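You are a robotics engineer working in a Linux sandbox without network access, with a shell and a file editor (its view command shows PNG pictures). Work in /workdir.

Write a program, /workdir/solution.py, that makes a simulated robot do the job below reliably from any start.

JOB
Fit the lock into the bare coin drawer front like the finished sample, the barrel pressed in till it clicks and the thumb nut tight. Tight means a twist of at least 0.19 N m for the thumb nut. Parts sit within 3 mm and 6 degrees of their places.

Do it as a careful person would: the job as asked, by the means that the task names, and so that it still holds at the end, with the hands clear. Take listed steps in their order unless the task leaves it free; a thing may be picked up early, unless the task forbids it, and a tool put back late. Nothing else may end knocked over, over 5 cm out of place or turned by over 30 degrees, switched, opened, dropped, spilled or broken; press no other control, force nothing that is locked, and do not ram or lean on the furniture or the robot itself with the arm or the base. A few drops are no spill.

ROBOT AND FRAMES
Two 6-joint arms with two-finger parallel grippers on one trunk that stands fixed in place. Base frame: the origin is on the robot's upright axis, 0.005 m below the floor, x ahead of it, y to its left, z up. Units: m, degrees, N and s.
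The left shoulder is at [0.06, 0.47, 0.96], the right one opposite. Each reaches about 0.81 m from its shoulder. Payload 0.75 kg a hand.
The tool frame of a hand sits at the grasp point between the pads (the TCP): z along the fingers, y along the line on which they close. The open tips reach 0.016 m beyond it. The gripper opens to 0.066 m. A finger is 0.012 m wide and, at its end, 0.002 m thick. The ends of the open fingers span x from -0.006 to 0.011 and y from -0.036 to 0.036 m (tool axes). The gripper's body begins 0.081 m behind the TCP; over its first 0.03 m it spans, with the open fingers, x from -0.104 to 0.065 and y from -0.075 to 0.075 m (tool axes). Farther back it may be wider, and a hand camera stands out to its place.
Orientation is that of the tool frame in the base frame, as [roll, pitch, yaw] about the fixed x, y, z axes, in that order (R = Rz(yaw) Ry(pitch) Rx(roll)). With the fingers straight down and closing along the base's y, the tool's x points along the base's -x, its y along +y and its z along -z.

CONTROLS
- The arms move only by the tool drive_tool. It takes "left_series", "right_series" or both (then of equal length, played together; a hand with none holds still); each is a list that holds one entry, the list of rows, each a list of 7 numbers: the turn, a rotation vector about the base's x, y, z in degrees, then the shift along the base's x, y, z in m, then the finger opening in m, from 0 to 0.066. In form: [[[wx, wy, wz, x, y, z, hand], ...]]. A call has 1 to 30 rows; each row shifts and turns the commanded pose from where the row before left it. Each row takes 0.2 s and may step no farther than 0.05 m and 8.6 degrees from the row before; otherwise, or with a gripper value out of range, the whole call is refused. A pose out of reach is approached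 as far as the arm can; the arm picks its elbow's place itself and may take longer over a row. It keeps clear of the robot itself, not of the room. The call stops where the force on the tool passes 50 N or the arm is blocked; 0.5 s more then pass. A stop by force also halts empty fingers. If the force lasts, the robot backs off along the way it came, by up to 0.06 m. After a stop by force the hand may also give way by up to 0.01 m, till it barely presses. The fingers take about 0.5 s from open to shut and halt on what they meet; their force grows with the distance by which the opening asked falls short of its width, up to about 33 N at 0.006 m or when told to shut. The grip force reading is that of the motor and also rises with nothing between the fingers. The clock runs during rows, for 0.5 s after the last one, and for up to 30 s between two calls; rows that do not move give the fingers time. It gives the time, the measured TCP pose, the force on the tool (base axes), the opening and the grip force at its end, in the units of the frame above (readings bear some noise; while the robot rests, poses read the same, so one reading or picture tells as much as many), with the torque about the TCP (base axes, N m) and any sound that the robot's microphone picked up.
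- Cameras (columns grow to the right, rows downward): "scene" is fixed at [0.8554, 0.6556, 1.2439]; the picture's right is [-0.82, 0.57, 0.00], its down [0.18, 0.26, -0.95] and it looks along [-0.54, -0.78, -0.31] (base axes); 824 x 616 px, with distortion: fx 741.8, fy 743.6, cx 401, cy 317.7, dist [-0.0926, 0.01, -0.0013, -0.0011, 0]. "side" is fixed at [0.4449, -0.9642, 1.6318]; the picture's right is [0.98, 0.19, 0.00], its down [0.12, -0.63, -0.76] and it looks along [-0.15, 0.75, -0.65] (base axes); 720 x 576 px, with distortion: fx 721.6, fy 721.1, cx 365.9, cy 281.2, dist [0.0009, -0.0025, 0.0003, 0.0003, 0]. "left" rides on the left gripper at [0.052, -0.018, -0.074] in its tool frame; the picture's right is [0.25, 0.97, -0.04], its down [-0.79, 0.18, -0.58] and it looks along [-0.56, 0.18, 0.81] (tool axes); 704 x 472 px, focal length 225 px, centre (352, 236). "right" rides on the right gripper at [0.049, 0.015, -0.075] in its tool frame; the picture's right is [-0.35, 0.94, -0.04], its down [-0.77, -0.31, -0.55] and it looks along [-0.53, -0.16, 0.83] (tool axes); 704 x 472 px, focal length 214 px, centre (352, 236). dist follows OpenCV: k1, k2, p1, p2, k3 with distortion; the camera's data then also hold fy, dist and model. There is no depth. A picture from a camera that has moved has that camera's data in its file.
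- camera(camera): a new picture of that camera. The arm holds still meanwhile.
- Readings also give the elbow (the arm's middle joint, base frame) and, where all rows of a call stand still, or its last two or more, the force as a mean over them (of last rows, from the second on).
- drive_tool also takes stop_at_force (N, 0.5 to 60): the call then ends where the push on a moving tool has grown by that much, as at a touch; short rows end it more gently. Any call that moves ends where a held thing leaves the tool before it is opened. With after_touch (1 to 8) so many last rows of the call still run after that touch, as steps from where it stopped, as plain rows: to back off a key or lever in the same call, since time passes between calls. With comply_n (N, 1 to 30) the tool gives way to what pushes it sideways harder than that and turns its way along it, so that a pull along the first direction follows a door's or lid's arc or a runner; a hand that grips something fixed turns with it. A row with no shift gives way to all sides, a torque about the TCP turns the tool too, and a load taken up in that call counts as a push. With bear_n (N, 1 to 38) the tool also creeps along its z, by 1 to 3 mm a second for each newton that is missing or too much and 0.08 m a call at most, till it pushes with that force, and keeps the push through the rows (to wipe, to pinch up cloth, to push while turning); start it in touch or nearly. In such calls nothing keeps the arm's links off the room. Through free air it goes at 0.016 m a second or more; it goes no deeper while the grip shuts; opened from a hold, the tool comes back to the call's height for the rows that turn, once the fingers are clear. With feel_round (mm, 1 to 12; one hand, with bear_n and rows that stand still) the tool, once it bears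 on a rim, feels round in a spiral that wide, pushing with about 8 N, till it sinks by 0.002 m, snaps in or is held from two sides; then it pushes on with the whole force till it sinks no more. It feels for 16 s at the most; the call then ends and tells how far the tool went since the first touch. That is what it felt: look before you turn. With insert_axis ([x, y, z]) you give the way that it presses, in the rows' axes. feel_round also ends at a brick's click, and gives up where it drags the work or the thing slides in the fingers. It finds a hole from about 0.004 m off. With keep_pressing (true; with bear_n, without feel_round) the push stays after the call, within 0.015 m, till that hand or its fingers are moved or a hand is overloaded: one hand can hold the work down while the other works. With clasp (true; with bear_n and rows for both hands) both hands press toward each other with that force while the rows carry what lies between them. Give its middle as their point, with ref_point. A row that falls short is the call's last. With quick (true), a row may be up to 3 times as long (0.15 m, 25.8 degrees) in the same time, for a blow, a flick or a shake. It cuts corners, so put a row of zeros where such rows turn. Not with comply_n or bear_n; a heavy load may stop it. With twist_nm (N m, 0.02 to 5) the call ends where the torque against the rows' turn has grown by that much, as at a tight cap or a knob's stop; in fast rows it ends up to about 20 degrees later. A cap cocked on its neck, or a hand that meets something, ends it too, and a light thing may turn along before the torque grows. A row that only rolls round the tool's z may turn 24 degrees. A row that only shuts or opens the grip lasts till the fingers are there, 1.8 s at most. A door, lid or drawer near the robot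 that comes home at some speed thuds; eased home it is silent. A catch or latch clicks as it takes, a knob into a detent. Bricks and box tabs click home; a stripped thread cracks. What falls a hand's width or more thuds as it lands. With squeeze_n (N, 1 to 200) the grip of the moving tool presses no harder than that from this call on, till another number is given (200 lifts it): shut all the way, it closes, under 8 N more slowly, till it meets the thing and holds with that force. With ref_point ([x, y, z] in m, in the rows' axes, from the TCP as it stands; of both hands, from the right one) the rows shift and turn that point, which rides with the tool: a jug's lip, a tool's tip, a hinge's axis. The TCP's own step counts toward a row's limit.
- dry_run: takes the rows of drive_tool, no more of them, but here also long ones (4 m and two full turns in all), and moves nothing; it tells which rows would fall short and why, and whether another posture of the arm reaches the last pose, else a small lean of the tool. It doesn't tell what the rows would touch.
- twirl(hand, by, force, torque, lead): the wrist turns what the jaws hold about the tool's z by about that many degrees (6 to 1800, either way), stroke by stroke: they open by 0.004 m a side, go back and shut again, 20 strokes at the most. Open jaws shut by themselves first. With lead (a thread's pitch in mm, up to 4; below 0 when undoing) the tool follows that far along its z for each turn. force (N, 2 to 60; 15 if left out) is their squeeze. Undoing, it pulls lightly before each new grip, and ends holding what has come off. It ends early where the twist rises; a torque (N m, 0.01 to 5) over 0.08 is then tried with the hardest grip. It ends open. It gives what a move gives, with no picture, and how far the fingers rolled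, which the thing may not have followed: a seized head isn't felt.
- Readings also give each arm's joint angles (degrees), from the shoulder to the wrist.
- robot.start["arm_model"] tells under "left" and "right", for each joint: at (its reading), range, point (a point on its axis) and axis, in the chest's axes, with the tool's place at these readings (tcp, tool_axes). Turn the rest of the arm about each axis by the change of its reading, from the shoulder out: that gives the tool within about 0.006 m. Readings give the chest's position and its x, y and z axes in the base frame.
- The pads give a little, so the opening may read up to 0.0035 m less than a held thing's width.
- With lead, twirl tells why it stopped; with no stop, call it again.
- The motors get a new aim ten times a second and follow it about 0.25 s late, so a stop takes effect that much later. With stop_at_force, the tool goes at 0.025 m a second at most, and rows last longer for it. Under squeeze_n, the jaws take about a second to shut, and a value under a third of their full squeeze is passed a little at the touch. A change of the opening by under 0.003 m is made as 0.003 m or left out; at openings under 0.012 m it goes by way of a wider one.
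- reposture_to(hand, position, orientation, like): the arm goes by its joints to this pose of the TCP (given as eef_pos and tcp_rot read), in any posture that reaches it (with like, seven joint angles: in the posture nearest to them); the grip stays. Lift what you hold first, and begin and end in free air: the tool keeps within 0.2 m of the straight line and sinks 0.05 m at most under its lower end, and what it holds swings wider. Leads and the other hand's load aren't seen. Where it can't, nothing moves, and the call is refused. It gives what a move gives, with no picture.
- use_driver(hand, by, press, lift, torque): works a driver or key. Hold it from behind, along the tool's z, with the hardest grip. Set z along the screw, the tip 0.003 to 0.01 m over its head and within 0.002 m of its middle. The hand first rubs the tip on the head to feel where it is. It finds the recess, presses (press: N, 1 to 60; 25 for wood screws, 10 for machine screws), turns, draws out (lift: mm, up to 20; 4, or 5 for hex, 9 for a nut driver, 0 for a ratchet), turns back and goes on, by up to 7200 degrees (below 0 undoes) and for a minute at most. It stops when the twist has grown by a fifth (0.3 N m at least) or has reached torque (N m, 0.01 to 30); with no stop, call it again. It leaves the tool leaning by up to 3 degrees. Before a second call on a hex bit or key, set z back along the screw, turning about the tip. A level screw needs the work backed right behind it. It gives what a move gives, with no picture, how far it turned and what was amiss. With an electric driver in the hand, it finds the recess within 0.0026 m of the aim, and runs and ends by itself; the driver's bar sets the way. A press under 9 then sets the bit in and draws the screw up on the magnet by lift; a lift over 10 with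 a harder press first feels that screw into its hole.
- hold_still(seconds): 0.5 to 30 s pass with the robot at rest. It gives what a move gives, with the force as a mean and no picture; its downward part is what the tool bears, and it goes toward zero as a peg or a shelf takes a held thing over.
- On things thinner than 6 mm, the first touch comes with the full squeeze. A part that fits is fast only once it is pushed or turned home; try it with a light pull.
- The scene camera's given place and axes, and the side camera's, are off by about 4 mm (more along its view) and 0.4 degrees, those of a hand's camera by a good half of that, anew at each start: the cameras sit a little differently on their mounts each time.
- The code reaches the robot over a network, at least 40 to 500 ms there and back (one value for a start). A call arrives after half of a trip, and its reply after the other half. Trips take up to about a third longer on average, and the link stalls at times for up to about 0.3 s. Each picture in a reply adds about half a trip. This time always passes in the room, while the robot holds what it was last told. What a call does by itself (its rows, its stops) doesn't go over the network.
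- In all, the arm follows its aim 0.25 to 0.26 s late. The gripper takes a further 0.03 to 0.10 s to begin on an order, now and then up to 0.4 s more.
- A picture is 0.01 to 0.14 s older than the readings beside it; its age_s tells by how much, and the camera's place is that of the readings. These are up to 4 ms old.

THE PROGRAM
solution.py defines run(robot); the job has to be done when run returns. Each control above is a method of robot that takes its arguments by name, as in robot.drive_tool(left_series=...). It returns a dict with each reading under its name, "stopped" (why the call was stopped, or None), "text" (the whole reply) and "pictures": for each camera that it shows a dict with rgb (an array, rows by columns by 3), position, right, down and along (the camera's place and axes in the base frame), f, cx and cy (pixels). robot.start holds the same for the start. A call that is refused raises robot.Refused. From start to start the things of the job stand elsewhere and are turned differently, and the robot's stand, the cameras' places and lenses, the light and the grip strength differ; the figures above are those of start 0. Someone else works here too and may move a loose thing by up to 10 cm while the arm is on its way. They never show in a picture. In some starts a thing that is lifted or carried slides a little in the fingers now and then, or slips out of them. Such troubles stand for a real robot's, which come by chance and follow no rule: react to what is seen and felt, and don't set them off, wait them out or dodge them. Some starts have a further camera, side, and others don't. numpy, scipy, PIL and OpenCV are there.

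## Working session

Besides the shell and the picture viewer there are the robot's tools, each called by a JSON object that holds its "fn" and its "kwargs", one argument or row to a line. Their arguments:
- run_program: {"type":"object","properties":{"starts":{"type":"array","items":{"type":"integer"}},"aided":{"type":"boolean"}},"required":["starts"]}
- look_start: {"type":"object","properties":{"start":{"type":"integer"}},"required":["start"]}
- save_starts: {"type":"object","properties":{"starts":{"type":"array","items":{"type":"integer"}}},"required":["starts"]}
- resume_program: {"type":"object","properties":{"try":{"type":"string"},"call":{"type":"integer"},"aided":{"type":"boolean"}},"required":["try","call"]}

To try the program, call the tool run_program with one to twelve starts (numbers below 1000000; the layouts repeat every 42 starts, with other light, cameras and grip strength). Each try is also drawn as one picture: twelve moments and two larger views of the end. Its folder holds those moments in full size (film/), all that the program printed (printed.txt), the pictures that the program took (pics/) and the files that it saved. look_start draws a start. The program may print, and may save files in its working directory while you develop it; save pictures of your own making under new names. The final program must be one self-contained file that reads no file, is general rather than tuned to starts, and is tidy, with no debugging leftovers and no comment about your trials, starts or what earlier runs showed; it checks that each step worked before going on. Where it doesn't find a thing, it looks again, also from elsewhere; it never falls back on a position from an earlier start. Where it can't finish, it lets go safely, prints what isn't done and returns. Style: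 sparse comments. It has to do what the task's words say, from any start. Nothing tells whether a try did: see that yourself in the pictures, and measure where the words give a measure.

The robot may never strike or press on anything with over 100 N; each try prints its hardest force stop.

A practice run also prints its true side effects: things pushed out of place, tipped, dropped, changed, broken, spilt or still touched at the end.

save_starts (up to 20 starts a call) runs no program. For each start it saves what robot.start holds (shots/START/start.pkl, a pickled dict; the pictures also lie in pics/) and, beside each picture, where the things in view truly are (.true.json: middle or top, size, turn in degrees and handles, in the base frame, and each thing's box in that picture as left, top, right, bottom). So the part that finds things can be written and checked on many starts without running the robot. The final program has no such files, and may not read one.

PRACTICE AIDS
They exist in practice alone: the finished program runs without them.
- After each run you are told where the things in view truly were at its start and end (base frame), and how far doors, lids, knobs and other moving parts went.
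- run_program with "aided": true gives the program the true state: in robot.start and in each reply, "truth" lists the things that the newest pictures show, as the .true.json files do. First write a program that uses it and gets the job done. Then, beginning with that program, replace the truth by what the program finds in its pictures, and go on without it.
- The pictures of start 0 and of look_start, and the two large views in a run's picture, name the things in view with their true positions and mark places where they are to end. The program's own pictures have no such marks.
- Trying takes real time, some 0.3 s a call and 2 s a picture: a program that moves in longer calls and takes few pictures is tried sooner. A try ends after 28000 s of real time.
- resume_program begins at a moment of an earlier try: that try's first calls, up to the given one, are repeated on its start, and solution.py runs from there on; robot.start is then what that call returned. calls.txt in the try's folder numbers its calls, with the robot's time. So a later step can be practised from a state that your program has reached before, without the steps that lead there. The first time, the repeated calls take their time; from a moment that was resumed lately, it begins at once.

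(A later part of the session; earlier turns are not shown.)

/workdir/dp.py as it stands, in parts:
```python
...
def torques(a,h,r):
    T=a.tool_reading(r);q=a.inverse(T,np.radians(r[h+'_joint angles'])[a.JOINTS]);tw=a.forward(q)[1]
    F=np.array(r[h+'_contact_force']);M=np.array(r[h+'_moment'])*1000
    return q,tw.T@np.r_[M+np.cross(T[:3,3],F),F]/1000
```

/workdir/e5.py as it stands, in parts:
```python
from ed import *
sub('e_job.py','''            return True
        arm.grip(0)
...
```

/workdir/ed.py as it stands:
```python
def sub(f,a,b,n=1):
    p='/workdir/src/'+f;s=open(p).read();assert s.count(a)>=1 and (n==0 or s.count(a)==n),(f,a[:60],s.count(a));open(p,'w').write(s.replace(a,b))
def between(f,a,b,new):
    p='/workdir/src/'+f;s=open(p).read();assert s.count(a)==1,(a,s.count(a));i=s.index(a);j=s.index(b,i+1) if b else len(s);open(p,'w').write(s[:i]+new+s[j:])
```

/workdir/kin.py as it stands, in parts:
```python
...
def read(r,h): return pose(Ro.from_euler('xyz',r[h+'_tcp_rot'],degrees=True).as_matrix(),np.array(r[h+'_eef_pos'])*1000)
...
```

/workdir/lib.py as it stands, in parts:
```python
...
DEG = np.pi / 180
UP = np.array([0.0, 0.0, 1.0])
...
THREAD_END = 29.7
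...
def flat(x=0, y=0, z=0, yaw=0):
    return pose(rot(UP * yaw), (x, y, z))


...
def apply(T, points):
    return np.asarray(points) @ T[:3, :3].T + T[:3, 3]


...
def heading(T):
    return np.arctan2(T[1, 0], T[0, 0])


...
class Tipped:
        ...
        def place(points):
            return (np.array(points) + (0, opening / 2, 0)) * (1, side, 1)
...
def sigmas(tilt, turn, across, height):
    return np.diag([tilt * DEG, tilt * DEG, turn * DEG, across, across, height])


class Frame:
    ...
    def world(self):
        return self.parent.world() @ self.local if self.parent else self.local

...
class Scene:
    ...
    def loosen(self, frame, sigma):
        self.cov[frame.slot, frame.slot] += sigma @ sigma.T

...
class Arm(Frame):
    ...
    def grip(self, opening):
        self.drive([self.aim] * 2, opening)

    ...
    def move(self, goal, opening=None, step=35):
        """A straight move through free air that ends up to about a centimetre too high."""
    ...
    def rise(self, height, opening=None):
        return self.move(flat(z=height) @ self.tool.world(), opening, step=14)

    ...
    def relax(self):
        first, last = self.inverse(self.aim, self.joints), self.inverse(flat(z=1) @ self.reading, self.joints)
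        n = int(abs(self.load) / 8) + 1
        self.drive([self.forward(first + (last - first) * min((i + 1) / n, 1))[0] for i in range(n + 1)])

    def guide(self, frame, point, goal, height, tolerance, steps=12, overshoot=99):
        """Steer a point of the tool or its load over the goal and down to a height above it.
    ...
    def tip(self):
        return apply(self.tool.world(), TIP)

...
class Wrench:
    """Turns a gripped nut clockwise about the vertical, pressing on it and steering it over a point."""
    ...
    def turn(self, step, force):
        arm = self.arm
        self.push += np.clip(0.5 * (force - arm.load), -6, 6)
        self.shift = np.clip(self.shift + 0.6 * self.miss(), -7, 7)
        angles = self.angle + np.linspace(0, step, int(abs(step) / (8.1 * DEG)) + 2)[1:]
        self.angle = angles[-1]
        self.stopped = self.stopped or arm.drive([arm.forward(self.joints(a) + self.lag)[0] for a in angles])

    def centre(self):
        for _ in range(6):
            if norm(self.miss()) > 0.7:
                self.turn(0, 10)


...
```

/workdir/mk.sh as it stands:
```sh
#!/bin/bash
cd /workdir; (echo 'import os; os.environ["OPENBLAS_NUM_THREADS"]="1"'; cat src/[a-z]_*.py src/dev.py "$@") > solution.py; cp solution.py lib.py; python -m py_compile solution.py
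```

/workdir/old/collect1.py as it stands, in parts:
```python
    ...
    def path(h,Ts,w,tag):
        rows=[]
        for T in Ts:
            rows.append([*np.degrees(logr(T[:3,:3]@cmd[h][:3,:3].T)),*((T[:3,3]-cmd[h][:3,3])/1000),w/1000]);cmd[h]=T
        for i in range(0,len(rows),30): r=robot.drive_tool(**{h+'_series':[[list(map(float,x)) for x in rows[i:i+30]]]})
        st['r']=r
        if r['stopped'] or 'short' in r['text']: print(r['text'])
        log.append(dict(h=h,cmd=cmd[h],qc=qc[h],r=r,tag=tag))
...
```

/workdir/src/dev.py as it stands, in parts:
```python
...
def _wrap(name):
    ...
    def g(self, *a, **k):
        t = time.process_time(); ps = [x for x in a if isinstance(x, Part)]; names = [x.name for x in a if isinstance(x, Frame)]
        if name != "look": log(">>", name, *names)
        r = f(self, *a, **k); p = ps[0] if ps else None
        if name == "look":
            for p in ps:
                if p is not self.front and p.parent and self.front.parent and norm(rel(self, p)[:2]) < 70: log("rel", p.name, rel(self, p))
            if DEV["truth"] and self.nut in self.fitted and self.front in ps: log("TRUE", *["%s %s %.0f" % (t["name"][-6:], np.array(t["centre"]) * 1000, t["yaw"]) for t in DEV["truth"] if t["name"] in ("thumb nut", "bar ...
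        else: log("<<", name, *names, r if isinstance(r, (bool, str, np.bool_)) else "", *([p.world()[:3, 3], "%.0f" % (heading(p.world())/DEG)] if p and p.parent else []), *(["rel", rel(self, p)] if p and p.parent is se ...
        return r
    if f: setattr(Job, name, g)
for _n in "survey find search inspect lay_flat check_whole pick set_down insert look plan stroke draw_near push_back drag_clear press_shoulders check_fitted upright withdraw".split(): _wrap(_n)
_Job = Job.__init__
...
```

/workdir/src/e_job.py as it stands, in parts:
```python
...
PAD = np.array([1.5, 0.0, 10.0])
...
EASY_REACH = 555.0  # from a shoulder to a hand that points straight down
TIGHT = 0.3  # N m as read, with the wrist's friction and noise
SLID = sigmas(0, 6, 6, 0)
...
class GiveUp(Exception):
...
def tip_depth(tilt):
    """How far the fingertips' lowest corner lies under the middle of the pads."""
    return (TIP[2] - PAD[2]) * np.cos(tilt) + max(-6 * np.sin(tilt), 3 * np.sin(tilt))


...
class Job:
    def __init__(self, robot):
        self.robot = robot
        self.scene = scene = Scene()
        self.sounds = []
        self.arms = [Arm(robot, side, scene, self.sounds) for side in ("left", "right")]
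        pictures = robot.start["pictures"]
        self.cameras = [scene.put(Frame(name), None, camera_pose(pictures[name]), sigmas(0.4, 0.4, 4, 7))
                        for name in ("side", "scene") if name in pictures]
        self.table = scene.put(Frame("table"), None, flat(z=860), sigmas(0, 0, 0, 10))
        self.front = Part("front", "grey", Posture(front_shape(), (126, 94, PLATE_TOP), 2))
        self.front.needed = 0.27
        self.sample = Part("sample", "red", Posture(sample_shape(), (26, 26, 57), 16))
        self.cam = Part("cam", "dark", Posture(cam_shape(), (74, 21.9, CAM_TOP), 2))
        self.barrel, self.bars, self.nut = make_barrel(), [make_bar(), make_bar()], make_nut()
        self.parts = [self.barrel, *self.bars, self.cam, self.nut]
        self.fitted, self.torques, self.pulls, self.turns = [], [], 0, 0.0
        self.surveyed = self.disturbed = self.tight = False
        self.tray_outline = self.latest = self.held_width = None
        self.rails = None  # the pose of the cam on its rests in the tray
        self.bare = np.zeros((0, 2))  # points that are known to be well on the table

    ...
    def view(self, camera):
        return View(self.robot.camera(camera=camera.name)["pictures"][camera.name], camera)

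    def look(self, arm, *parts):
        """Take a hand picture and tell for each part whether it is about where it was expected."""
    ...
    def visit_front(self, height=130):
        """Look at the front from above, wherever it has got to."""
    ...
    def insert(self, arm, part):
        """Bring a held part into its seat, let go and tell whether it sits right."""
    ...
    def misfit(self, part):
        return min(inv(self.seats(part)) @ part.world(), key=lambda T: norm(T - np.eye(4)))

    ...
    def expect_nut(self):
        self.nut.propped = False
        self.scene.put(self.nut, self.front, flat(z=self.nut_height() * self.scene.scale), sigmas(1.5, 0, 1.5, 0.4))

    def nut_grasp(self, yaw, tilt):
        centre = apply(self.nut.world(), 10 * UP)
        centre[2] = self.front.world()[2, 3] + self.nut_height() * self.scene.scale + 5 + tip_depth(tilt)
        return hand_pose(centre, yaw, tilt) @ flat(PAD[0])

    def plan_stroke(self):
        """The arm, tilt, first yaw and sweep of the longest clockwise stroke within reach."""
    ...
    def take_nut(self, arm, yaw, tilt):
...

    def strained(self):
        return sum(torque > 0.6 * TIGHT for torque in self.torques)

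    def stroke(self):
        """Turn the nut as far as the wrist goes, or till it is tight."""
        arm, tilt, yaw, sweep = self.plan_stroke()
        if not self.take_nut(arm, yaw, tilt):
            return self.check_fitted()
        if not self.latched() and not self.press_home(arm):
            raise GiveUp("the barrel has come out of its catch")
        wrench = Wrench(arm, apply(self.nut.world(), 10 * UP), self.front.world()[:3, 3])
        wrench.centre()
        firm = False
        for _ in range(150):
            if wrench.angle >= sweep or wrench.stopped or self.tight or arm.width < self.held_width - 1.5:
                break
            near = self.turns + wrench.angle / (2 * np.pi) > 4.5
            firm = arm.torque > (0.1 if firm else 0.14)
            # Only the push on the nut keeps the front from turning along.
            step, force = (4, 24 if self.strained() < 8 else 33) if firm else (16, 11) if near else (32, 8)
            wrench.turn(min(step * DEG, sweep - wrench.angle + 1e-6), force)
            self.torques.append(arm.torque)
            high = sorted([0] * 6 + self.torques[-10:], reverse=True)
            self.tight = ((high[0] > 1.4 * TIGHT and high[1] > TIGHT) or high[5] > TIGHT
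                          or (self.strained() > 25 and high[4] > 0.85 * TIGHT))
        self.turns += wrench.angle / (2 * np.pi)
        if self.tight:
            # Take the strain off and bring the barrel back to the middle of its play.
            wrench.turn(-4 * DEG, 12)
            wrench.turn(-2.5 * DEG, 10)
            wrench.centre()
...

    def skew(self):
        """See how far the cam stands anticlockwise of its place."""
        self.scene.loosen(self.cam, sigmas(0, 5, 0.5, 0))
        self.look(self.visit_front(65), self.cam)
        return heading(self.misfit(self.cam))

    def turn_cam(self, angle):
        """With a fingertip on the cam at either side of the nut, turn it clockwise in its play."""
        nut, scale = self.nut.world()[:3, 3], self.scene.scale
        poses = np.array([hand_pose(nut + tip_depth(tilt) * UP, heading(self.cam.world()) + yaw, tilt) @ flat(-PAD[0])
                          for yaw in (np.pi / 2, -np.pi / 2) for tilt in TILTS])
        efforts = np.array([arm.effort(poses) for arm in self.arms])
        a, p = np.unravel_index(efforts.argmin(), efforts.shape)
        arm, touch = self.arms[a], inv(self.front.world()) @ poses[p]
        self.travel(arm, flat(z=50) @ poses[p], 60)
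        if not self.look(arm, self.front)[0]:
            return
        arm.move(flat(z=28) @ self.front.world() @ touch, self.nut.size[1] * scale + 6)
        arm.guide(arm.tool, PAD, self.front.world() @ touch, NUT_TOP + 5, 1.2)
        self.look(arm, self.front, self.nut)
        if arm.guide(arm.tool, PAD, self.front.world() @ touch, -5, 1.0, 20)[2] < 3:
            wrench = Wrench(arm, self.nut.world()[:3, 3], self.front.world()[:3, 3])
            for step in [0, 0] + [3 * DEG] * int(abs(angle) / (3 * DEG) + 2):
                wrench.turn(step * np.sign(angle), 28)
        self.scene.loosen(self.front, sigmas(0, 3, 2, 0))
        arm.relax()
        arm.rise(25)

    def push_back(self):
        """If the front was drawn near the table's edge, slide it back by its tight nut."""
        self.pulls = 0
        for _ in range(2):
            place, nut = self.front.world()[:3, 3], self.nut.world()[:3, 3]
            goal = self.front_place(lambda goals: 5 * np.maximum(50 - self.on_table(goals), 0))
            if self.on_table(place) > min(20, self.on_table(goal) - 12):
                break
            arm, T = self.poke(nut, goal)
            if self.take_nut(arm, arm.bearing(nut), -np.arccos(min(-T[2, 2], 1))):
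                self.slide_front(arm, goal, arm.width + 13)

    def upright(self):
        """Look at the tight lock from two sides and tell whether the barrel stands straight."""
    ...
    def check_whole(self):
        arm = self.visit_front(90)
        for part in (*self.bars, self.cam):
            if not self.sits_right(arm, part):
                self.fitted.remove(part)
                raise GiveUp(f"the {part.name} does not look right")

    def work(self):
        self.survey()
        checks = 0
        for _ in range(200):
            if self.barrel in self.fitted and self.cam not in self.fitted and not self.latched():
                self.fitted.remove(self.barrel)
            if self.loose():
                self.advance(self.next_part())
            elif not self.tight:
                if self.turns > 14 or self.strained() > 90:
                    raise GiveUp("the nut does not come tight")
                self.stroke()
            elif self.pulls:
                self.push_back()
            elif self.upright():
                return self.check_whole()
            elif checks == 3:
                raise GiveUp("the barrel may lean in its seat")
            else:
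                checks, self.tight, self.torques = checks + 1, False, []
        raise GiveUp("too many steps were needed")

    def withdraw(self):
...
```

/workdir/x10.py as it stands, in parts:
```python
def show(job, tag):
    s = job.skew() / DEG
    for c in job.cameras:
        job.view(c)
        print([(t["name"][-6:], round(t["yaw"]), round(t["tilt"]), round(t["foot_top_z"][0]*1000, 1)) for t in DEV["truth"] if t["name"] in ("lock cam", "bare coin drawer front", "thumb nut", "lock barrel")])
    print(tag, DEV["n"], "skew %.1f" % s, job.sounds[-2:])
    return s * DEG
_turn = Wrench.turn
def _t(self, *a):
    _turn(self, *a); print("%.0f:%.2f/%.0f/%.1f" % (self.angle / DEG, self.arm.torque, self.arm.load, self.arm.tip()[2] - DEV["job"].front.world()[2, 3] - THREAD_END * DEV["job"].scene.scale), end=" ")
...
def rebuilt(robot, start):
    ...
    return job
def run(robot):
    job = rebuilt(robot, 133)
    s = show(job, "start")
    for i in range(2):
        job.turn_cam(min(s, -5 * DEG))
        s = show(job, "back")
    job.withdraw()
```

```bash
cd /workdir && cat > /tmp/e2.py <<'E'
import sys; sys.path.insert(0,'/workdir')
from ed import *
f='e_job.py'
between(f,'    def skew(self):','    def push_back(self):','''    def skew(self):
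        """See how far the cam stands anticlockwise of its place."""
        self.scene.loosen(self.cam, sigmas(0, 5, 0.5, 0))
        self.look(self.visit_front(65), self.cam)
        return heading(self.misfit(self.cam))

    def square_cam(self):
        """Slacken the nut, then turn the cam back with a fingertip on it at either side of the nut."""
        arm, tilt, yaw, sweep = self.plan_stroke()
        middle = yaw - sweep / 2

        def across():
            return middle + (heading(self.cam.world()) - middle) % np.pi - np.pi / 2

        def twist(steps, force):
            wrench = Wrench(arm, apply(self.nut.world(), 10 * UP), self.front.world()[:3, 3])
            for step in steps:
                wrench.turn(step, force)
            self.leave_nut(arm)
        if not self.take_nut(arm, across() - 64 * DEG, tilt):
            return
        self.tight, self.torques = False, []
        twist([0] + [-8 * DEG] * 8, min(self.most_push, 20))
        self.look(arm, self.front, self.nut, self.cam)
        arm.move(flat(z=22) @ self.nut_grasp(across(), tilt), self.held_width + 7)
        arm.guide(arm.tool, PAD, self.nut_grasp(across(), tilt), 14, 1.2)
        self.look(arm, self.front, self.nut, self.cam)
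        offset = arm.guide(arm.tool, PAD, self.nut_grasp(across(), tilt), -NUT_GRIP - 4, 1.0, 20)
        if abs(offset[2] + NUT_GRIP) < 3:
            twist([0.4 * heading(self.misfit(self.cam))] * 3, 12)
        else:
            self.leave_nut(arm)

''')
sub(f,"TIGHT = 0.3  #","NUT_GRIP = 6.0  # how far the fingertips stay above the nut's foot\nTIGHT = 0.3  #")
sub(f,"self.scene.scale + 5 + tip_depth(tilt)","self.scene.scale + NUT_GRIP + tip_depth(tilt)")
sub(f,"        self.surveyed = self.disturbed = self.tight = False\n","        self.surveyed = self.disturbed = self.tight = False\n        self.most_push = 33.0  # N that the pads can put on the nut while they turn it\n")
sub(f,'''    def strained(self):
''','''    def leave_nut(self, arm):
        self.expect_nut()
        self.scene.loosen(self.front, sigmas(0, 3, 2, 0))
        arm.relax()
        arm.grip(self.held_width + 13)
        arm.rise(18)

    def strained(self):
''')
sub(f,'''            wrench.centre()
        self.expect_nut()
        self.scene.loosen(self.front, sigmas(0, 3, 2, 0))
        arm.relax()
        arm.grip(arm.width + 13)
        arm.rise(18)
''','''            wrench.centre()
        self.leave_nut(arm)
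''')
sub(f,'''            wrench.turn(min(step * DEG, sweep - wrench.angle + 1e-6), force)
            self.torques.append(arm.torque)
''','''            before = self.tips_over_cam(arm)
            wrench.turn(min(step * DEG, sweep - wrench.angle + 1e-6), min(force, self.most_push))
            if firm and self.tips_over_cam(arm) < before - 0.8:
                self.most_push = max(min(force, self.most_push) - 4, 16)
            if self.tips_over_cam(arm) < 1:
                # Tips that have slid down to the cam would turn it and add to the twist.
                break
            self.torques.append(arm.torque)
''')
sub(f,'''    def stroke(self):
''','''    def tips_over_cam(self, arm):
        return arm.tip()[2] - self.front.world()[2, 3] - THREAD_END * self.scene.scale

    def stroke(self):
''')
between(f,'            elif self.pulls:\n','        raise GiveUp("too many steps','''            elif checks < 3 and abs(self.skew()) > 4.5 * DEG:
                checks += 1
                self.square_cam()
            elif self.pulls:
                self.push_back()
            elif self.upright():
                return self.check_whole()
            elif checks == 4:
                raise GiveUp("the barrel may lean in its seat")
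            else:
                checks, self.tight, self.torques = checks + 1, False, []
''')
E
python /tmp/e2.py && sed -n '/def stroke/,/def skew/p' src/e_job.py
```

```text
    def stroke(self):
        """Turn the nut as far as the wrist goes, or till it is tight."""
        arm, tilt, yaw, sweep = self.plan_stroke()
        if not self.take_nut(arm, yaw, tilt):
            return self.check_fitted()
        if not self.latched() and not self.press_home(arm):
            raise GiveUp("the barrel has come out of its catch")
        wrench = Wrench(arm, apply(self.nut.world(), 10 * UP), self.front.world()[:3, 3])
        wrench.centre()
        firm = False
        for _ in range(150):
            if wrench.angle >= sweep or wrench.stopped or self.tight or arm.width < self.held_width - 1.5:
                break
            near = self.turns + wrench.angle / (2 * np.pi) > 4.5
            firm = arm.torque > (0.1 if firm else 0.14)
            # Only the push on the nut keeps the front from turning along.
            step, force = (4, 24 if self.strained() < 8 else 33) if firm else (16, 11) if near else (32, 8)
            before = self.tips_over_cam(arm)
            wrench.turn(min(step * DEG, sweep - wrench.angle + 1e-6), min(force, self.most_push))
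            if firm and self.tips_over_cam(arm) < before - 0.8:
                self.most_push = max(min(force, self.most_push) - 4, 16)
            if self.tips_over_cam(arm) < 1:
                # Tips that have slid down to the cam would turn it and add to the twist.
                break
            self.torques.append(arm.torque)
            high = sorted([0] * 6 + self.torques[-10:], reverse=True)
            self.tight = ((high[0] > 1.4 * TIGHT and high[1] > TIGHT) or high[5] > TIGHT
                          or (self.strained() > 25 and high[4] > 0.85 * TIGHT))
        self.turns += wrench.angle / (2 * np.pi)
        if self.tight:
            # Take the strain off and bring the barrel back to the middle of its play.
            wrench.turn(-4 * DEG, 12)
            wrench.turn(-2.5 * DEG, 10)
            wrench.centre()
        self.leave_nut(arm)

    def skew(self):
```

```bash
cd /workdir && cat > /tmp/e3.py <<'E'
import sys; sys.path.insert(0,'/workdir')
from ed import *
f='e_job.py'
between(f,'    def tips_over_cam','    def stroke(self):','')
sub(f,"        self.most_push = 33.0  # N that the pads can put on the nut while they turn it\n","        self.push = 20.0  # N on the nut while it is drawn tight\n")
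between(f,'        firm = False\n','            self.torques.append(arm.torque)','''        firm, height = False, apply(arm.tool.world(), PAD)[2]
        lowest = self.front.world()[2, 3] + THREAD_END * self.scene.scale + tip_depth(tilt) + 1
        for _ in range(150):
            if wrench.angle >= sweep or wrench.stopped or self.tight or arm.width < self.held_width - 1.5:
                break
            near = self.turns + wrench.angle / (2 * np.pi) > 4.5
            firm = arm.torque > (0.1 if firm else 0.14)
            step, force = (4, self.push) if firm else (16, 11) if near else (32, 8)
            wrench.turn(min(step * DEG, sweep - wrench.angle + 1e-6), force)
            before, height = height, apply(arm.tool.world(), PAD)[2]
            if firm:
                # The push keeps the front from turning along, but too much slides the pads down the nut.
                self.push = np.clip(self.push + (-4 if height < before - 0.8 else 1), 16, 33)
            if height < lowest:
                # Any lower, the fingertips would turn the cam and add to the twist.
                break
''')
between(f,'    def skew(self):','    def square_cam','''    def cam_skewed(self):
        """See whether the cam has turned along with the nut."""
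        self.scene.loosen(self.cam, sigmas(0, 5, 0.5, 0))
        self.look(self.visit_front(65), self.cam)
        return heading(self.misfit(self.cam)) < -4.7 * DEG

''')
sub(f,"twist([0] + [-8 * DEG] * 8, min(self.most_push, 20))","twist([0] + [-8 * DEG] * 8, self.push)")
sub(f,"twist([0.4 * heading(self.misfit(self.cam))] * 3, 12)","twist([-5 * DEG] * 3, 12)")
sub(f,"abs(self.skew()) > 4.5 * DEG","self.cam_skewed()")
sub('dev.py',"check_fitted upright","check_fitted cam_skewed square_cam upright")
sub('dev.py','''["turns %.2f" % self.turns, self.tight] if name == "stroke"''','''["turns %.2f" % self.turns, self.tight, "push %.0f" % self.push] if name == "stroke" else ["%.1f" % (heading(self.misfit(self.cam)) / DEG)] if name == "cam_skewed"''')
E
python /tmp/e3.py && python - <<'E'
s=open('/workdir/x10.py').read()
s=s.replace("s = job.skew() / DEG","job.cam_skewed(); s = heading(job.misfit(job.cam)) / DEG").replace("for c in job.cameras:\n        job.view(c)","for c in job.cameras[:1]:\n        job.view(c)")
s=s[:s.index('def run(robot)')]+'''def run(robot):
    job = rebuilt(robot, 133)
    Job.survey = lambda s: None
    sq = Job.square_cam
    def f(self):
        sq(self); show(self, "squared")
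    Job.square_cam = f
    try: job.work()
    except GiveUp as e: print(e)
    show(job, "end")
    job.withdraw()
'''
open('/workdir/x10.py','w').write(s)
E
./mk.sh && python fake.py 14 2>&1 | tail -3; ./mk.sh x10.py
```

```text
The lock is fitted: the barrel clicked home and the nut took 0.42 N m.
14 440 4s Rp Ri Rp Ri Rp Ri Rp Ri Rp Ri ~x8
```

{"fn": "resume_program", "kwargs": {
  "try": "037_start133",
  "call": 847,
  "aided": true
}}

```text
start 133: the program ran to its end; ended at 1675 s after 372 calls; force stops 0; side effects: none; picture: runs/043_start133/film.png
truly, at the start (base frame, m): bare coin drawer front middle [0.472, -0.014, 0.862], turned -70.0 degrees; locking bar middle [0.4, -0.163, 0.868], turned 139.0 degrees; locking bar middle [0.453, -0.183, 0.868], turned -81.0 degrees; lock cam middle [0.408, -0.307, 0.869], turned -108.0 degrees; lock barrel middle [0.424, -0.259, 0.877], turned -99.0 degrees; thumb nut middle [0.392, -0.232, 0.864], turned 110.0 degrees; lock sample middle [0.422, 0.186, 0.881], turned -70.0 degrees; green parts tray middle [0.414, -0.228, 0.861], turned -96.0 degrees; room key card middle [0.596, 0.057, 0.854], turned -42.0 degrees; room key card middle [0.608, 0.174, 0.854], turned -145.0 degrees; laundry token middle [0.622, -0.064, 0.858], turned 177.0 degrees; laundry token middle [0.614, -0.194, 0.858], turned 99.0 degrees; dollar coin middle [0.614, -0.098, 0.858], turned 120.0 degrees; laundry token middle [0.607, -0.138, 0.858], turned 105.0 degrees; laundry token middle [0.62, -0.164, 0.858], turned -114.0 degrees; quarter coin middle [0.652, -0.066, 0.858], turned 98.0 degrees
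truly, at the end (base frame, m): bare coin drawer front middle [0.443, -0.038, 0.862], turned -73.0 degrees; locking bar middle [0.408, -0.015, 0.876], turned 107.0 degrees; locking bar middle [0.478, -0.061, 0.876], turned -73.0 degrees; lock cam middle [0.442, -0.038, 0.879], turned -77.0 degrees; lock barrel middle [0.443, -0.038, 0.877], turned -76.0 degrees; thumb nut middle [0.443, -0.038, 0.889], turned -125.0 degrees; green parts tray middle [0.411, -0.237, 0.861], turned -95.0 degrees; lock sample middle [0.422, 0.186, 0.881], turned -70.0 degrees; laundry token middle [0.614, -0.194, 0.858], turned 99.0 degrees; room key card middle [0.608, 0.174, 0.854], turned -145.0 degrees; laundry token middle [0.62, -0.164, 0.858], turned -114.0 degrees; laundry token middle [0.607, -0.138, 0.858], turned 105.0 degrees
[True, True, True] [445.0 -33.8 859.4] 0.9790381693929178
[True, True, True] [444.5 -34.4 859.9] 0.9835703913860574
[True, True, True] [444.4 -34.2 857.3] 0.9885887904285715
0:-0.09/9/5.9 -8:-0.27/14/2.8 -16:-0.17/17/-1.4 -24:-0.15/22/-1.8 -32:-0.08/24/-2.0 -40:-0.09/23/-2.1 -48:-0.16/20/-2.2 -56:-0.15/21/-2.1 -64:-0.15/21/-1.8 -5:-0.05/8/-0.2 -10:-0.08/11/-0.3 -15:-0.00/10/-0.2 [(' front', -73, 0, 853.0), ('ck cam', -73, 1, 876.0), ('barrel', -70, 1, 857.0), ('mb nut', -69, 1, 882.0)]
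squared 80 skew -1.4 ['snap']
0:0.03/8/5.8 0:0.07/9/5.8 0:0.00/12/5.7 0:0.07/10/5.8 0:0.02/11/5.7 0:0.03/10/5.7 16:0.12/11/5.3 32:0.23/10/5.5 36:0.24/14/5.3 40:0.22/14/4.3 44:0.23/13/2.1 48:-0.06/16/-0.1 0:-0.01/10/6.4 0:-0.06/8/6.4 0:0.06/13/6.6 0:0.06/12/6.5 0:0.03/11/6.4 0:0.04/11/6.4 16:0.06/10/3.4 32:0.39/10/2.7 0:0.17/9/5.2 0:0.16/10/5.2 0:0.19/10/5.2 0:0.19/14/5.1 0:0.21/9/5.1 0:0.18/9/5.1 4:0.41/14/4.9 8:0.48/16/4.7 4:-0.00/14/4.5 2:-0.12/12/4.3 2:-0.03/10/4.3 2:-0.05/10/4.3 2:-0.03/10/4.3 2:-0.04/10/4.3 2:-0.07/9/4.4 2:-0.04/10/4.3 0:0.11/11/5.2 -8:-0.24/17/4.5 -16:-0.38/17/3.7 -24:-0.30/16/3.6 -32:-0.22/19/3.5 -40:-0.07/19/3.5 -48:-0.04/20/3.1 -56:-0.01/19/3.4 -64:-0.06/19/3.4 -5:-0.04/9/-1.3 -10:-0.03/10/-1.3 -15:-0.08/11/-1.2 [(' front', -73, 0, 853.0), ('ck cam', -71, 1, 876.0), ('barrel', -70, 1, 857.0), ('mb nut', -61, 1, 882.0)]
squared 220 skew 1.8 ['snap']
16:0.06/6/6.7 32:0.15/9/6.4 36:0.17/11/6.2 40:0.14/14/5.5 44:-0.04/15/2.5 60:0.10/13/-0.7 16:-0.03/10/2.4 32:0.24/8/0.6 0:-0.01/8/4.1 0:0.06/7/4.1 0:0.05/10/4.1 0:0.08/11/4.1 0:0.07/12/3.9 0:0.03/11/3.9 16:0.19/10/1.9 20:0.09/13/1.0 16:0.25/10/2.2 20:0.21/10/1.4 16:0.41/7/5.7 20:0.35/10/5.4 24:0.17/14/3.9 28:0.18/13/2.7 32:0.04/15/1.2 0:-0.11/7/6.5 0:-0.07/9/6.4 0:-0.05/8/6.4 0:-0.10/10/6.4 0:-0.04/12/6.2 0:-0.07/11/6.2 16:0.43/12/4.3 12:0.07/10/4.3 10:0.01/12/4.1 10:-0.00/8/4.1 10:0.07/11/4.1 10:0.06/12/4.1 10:0.06/9/4.1 10:0.05/11/4.1 10:0.09/12/4.0 [(' front', -73, 0, 853.0), ('ck cam', -77, 0, 876.0), ('barrel', -76, 0, 857.0), ('mb nut', -125, 0, 882.0)]
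end 369 skew -4.2 ['snap']
```

```bash
cd /workdir && cat > /tmp/e4.py <<'E'
import sys; sys.path.insert(0,'/workdir')
from ed import *
f='e_job.py'
between(f,'        firm, height = False','        self.turns += wrench.angle','''        firm, height = False, apply(arm.tool.world(), PAD)[2]
        # Any lower, the fingertips would turn the cam and add to the twist.
        lowest = self.front.world()[2, 3] + THREAD_END * self.scene.scale + tip_depth(tilt) + 0.8
        for _ in range(150):
            near = self.turns + wrench.angle / (2 * np.pi) > 4.5
            firm = arm.torque > (0.1 if firm else 0.14) or max(self.torques[-4:], default=0) > 0.7 * TIGHT
            step, force = (4, self.push) if firm else (16, 11) if near else (32, 8)
            wrench.turn(min(step * DEG, sweep - wrench.angle + 1e-6), force)
            sunk = height - apply(arm.tool.world(), PAD)[2]
            height -= sunk
            # The push keeps the front from turning along, but too much slides the pads down the nut.
            self.push = max(0.7 * force, 7) if firm and sunk > 0.8 else min(self.push + 1, 33 if firm else 20)
            if height > lowest:
                self.note_torque(arm.torque)
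            slipping = height - max(sunk, 0) < lowest or arm.width < self.held_width - 1.5
            if wrench.angle >= sweep or wrench.stopped or self.tight or slipping:
                break
''')
sub(f,'''    def stroke(self):
''','''    def note_torque(self, torque):
        self.torques.append(torque)
        high = sorted([0] * 6 + self.torques[-10:], reverse=True)
        self.tight = ((high[0] > 1.4 * TIGHT and high[1] > TIGHT) or high[5] > TIGHT
                      or (self.strained() > 25 and high[4] > 0.85 * TIGHT))

    def stroke(self):
''')
E
python /tmp/e4.py && sed -i 's/^def _t(self, \*a):/def _t(self, *a):\n    if not a[0]: return _turn(self, *a)/' x10.py && ./mk.sh && python fake.py 14 2>&1 | tail -3; ./mk.sh x10.py
```

```text
The lock is fitted: the barrel clicked home and the nut took 0.42 N m.
14 440 4s Rp Ri Rp Ri Rp Ri Rp Ri Rp Ri ~x8
```

{"fn": "resume_program", "kwargs": {
  "try": "037_start133",
  "call": 847,
  "aided": true
}}

```text
start 133: the program ran to its end; ended at 1576 s after 297 calls; force stops 0; side effects: none; picture: runs/044_start133/film.png
truly, at the start (base frame, m): bare coin drawer front middle [0.472, -0.014, 0.862], turned -70.0 degrees; locking bar middle [0.4, -0.163, 0.868], turned 139.0 degrees; locking bar middle [0.453, -0.183, 0.868], turned -81.0 degrees; lock cam middle [0.408, -0.307, 0.869], turned -108.0 degrees; lock barrel middle [0.424, -0.259, 0.877], turned -99.0 degrees; thumb nut middle [0.392, -0.232, 0.864], turned 110.0 degrees; lock sample middle [0.422, 0.186, 0.881], turned -70.0 degrees; green parts tray middle [0.414, -0.228, 0.861], turned -96.0 degrees; room key card middle [0.596, 0.057, 0.854], turned -42.0 degrees; room key card middle [0.608, 0.174, 0.854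], turned -145.0 degrees; laundry token middle [0.622, -0.064, 0.858], turned 177.0 degrees; laundry token middle [0.614, -0.194, 0.858], turned 99.0 degrees; dollar coin middle [0.614, -0.098, 0.858], turned 120.0 degrees; laundry token middle [0.607, -0.138, 0.858], turned 105.0 degrees; laundry token middle [0.62, -0.164, 0.858], turned -114.0 degrees; quarter coin middle [0.652, -0.066, 0.858], turned 98.0 degrees
truly, at the end (base frame, m): bare coin drawer front middle [0.444, -0.037, 0.862], turned -73.0 degrees; locking bar middle [0.41, -0.014, 0.876], turned 107.0 degrees; locking bar middle [0.479, -0.06, 0.876], turned -73.0 degrees; lock cam middle [0.444, -0.037, 0.879], turned -76.0 degrees; lock barrel middle [0.444, -0.037, 0.877], turned -75.0 degrees; thumb nut middle [0.444, -0.037, 0.889], turned -121.0 degrees; green parts tray middle [0.411, -0.236, 0.861], turned -96.0 degrees; lock sample middle [0.422, 0.186, 0.881], turned -70.0 degrees; laundry token middle [0.614, -0.194, 0.858], turned 99.0 degrees; room key card middle [0.608, 0.174, 0.854], turned -145.0 degrees; laundry token middle [0.62, -0.164, 0.858], turned -114.0 degrees; laundry token middle [0.607, -0.138, 0.858], turned 105.0 degrees
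[True, True, True] [445.3 -33.5 859.6] 0.9787200863634687
[True, True, True] [444.5 -34.0 856.8] 0.9853209535705612
[True, True, True] [444.0 -34.4 855.0] 0.9887443496585304
-8:-0.29/13/7.0 -16:-0.25/15/5.4 -24:-0.15/17/-0.7 -32:-0.15/23/-1.3 -40:-0.11/24/-1.1 -48:-0.14/22/-1.1 -56:-0.06/21/-1.3 -64:-0.12/21/-0.8 -5:-0.06/9/-0.1 -10:-0.08/10/-0.1 -15:-0.09/10/0.1 [(' front', -73, 0, 853.0), ('ck cam', -75, 1, 876.0), ('barrel', -70, 1, 857.0), ('mb nut', -72, 1, 882.0)]
squared 67 skew -2.8 ['snap']
16:0.12/13/6.9 32:0.19/11/6.6 36:0.27/13/6.4 40:0.29/15/6.0 44:0.09/15/0.3 4:0.42/14/8.0 8:0.43/16/7.5 4:0.08/12/7.2 2:-0.00/10/7.1 -8:-0.18/14/3.8 -16:-0.27/17/3.5 -24:-0.24/15/3.4 -32:-0.19/17/3.1 -40:-0.11/18/3.0 -48:-0.03/19/2.9 -56:-0.01/20/2.8 -64:-0.07/18/2.8 -5:-0.11/9/-0.3 -10:-0.06/11/-0.4 -15:-0.08/10/-0.4 [(' front', -73, 0, 853.0), ('ck cam', -71, 0, 876.0), ('barrel', -70, 0, 857.0), ('mb nut', -61, 0, 882.0)]
squared 191 skew 1.1 ['snap']
16:0.09/10/4.9 32:0.19/11/4.7 36:0.21/14/4.5 40:0.22/13/4.5 44:0.11/15/-0.2 4:0.31/15/6.7 8:0.27/16/5.6 12:0.24/12/4.6 16:0.23/11/3.7 20:0.15/7/3.2 24:0.08/8/2.8 28:-0.06/7/2.3 32:-0.06/8/1.7 4:0.25/12/7.1 8:0.23/13/6.5 12:0.15/12/5.6 16:0.13/10/4.9 20:0.06/11/4.5 24:-0.01/10/3.8 40:0.40/7/3.1 44:0.42/8/3.1 48:0.44/11/2.9 44:-0.07/9/3.0 42:-0.17/10/2.9 [(' front', -73, 0, 853.0), ('ck cam', -76, 1, 876.0), ('barrel', -75, 1, 857.0), ('mb nut', -121, 1, 882.0)]
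end 293 skew -3.6 ['snap']
```

```bash
cd /workdir && python - <<'E'
from ed import *
f='e_job.py'
sub(f,"across() - 64 * DEG, tilt","middle - 45 * DEG, tilt")
sub(f,"twist([0] + [-8 * DEG] * 8, self.push)","twist([0] + [-8 * DEG] * 11, self.push)")
sub(f,"twist([-5 * DEG] * 3, 12)","twist([-5 * DEG] * 4, 15)")
E
./mk.sh && python fake.py 14 5 2>&1 | tail -3
```

```text
14 440 4s Rp Ri Rp Ri Rp Ri Rp Ri Rp Ri ~x8
The lock is fitted: the barrel clicked home and the nut took 0.42 N m.
5 575 7s D[465. 116.]-17 e116 Rp18 Rs18e89 Lp12 Li12 Rp12 Rs12e65 Lp12 Li12 Rp20 Rs20e77 Lp12 Li12 Rp12 Rs12e77 Lp12 Li12 Rp6 Rs6e77 Lp12 Li12 ~x8 D[465. 116.]-17 e116
```

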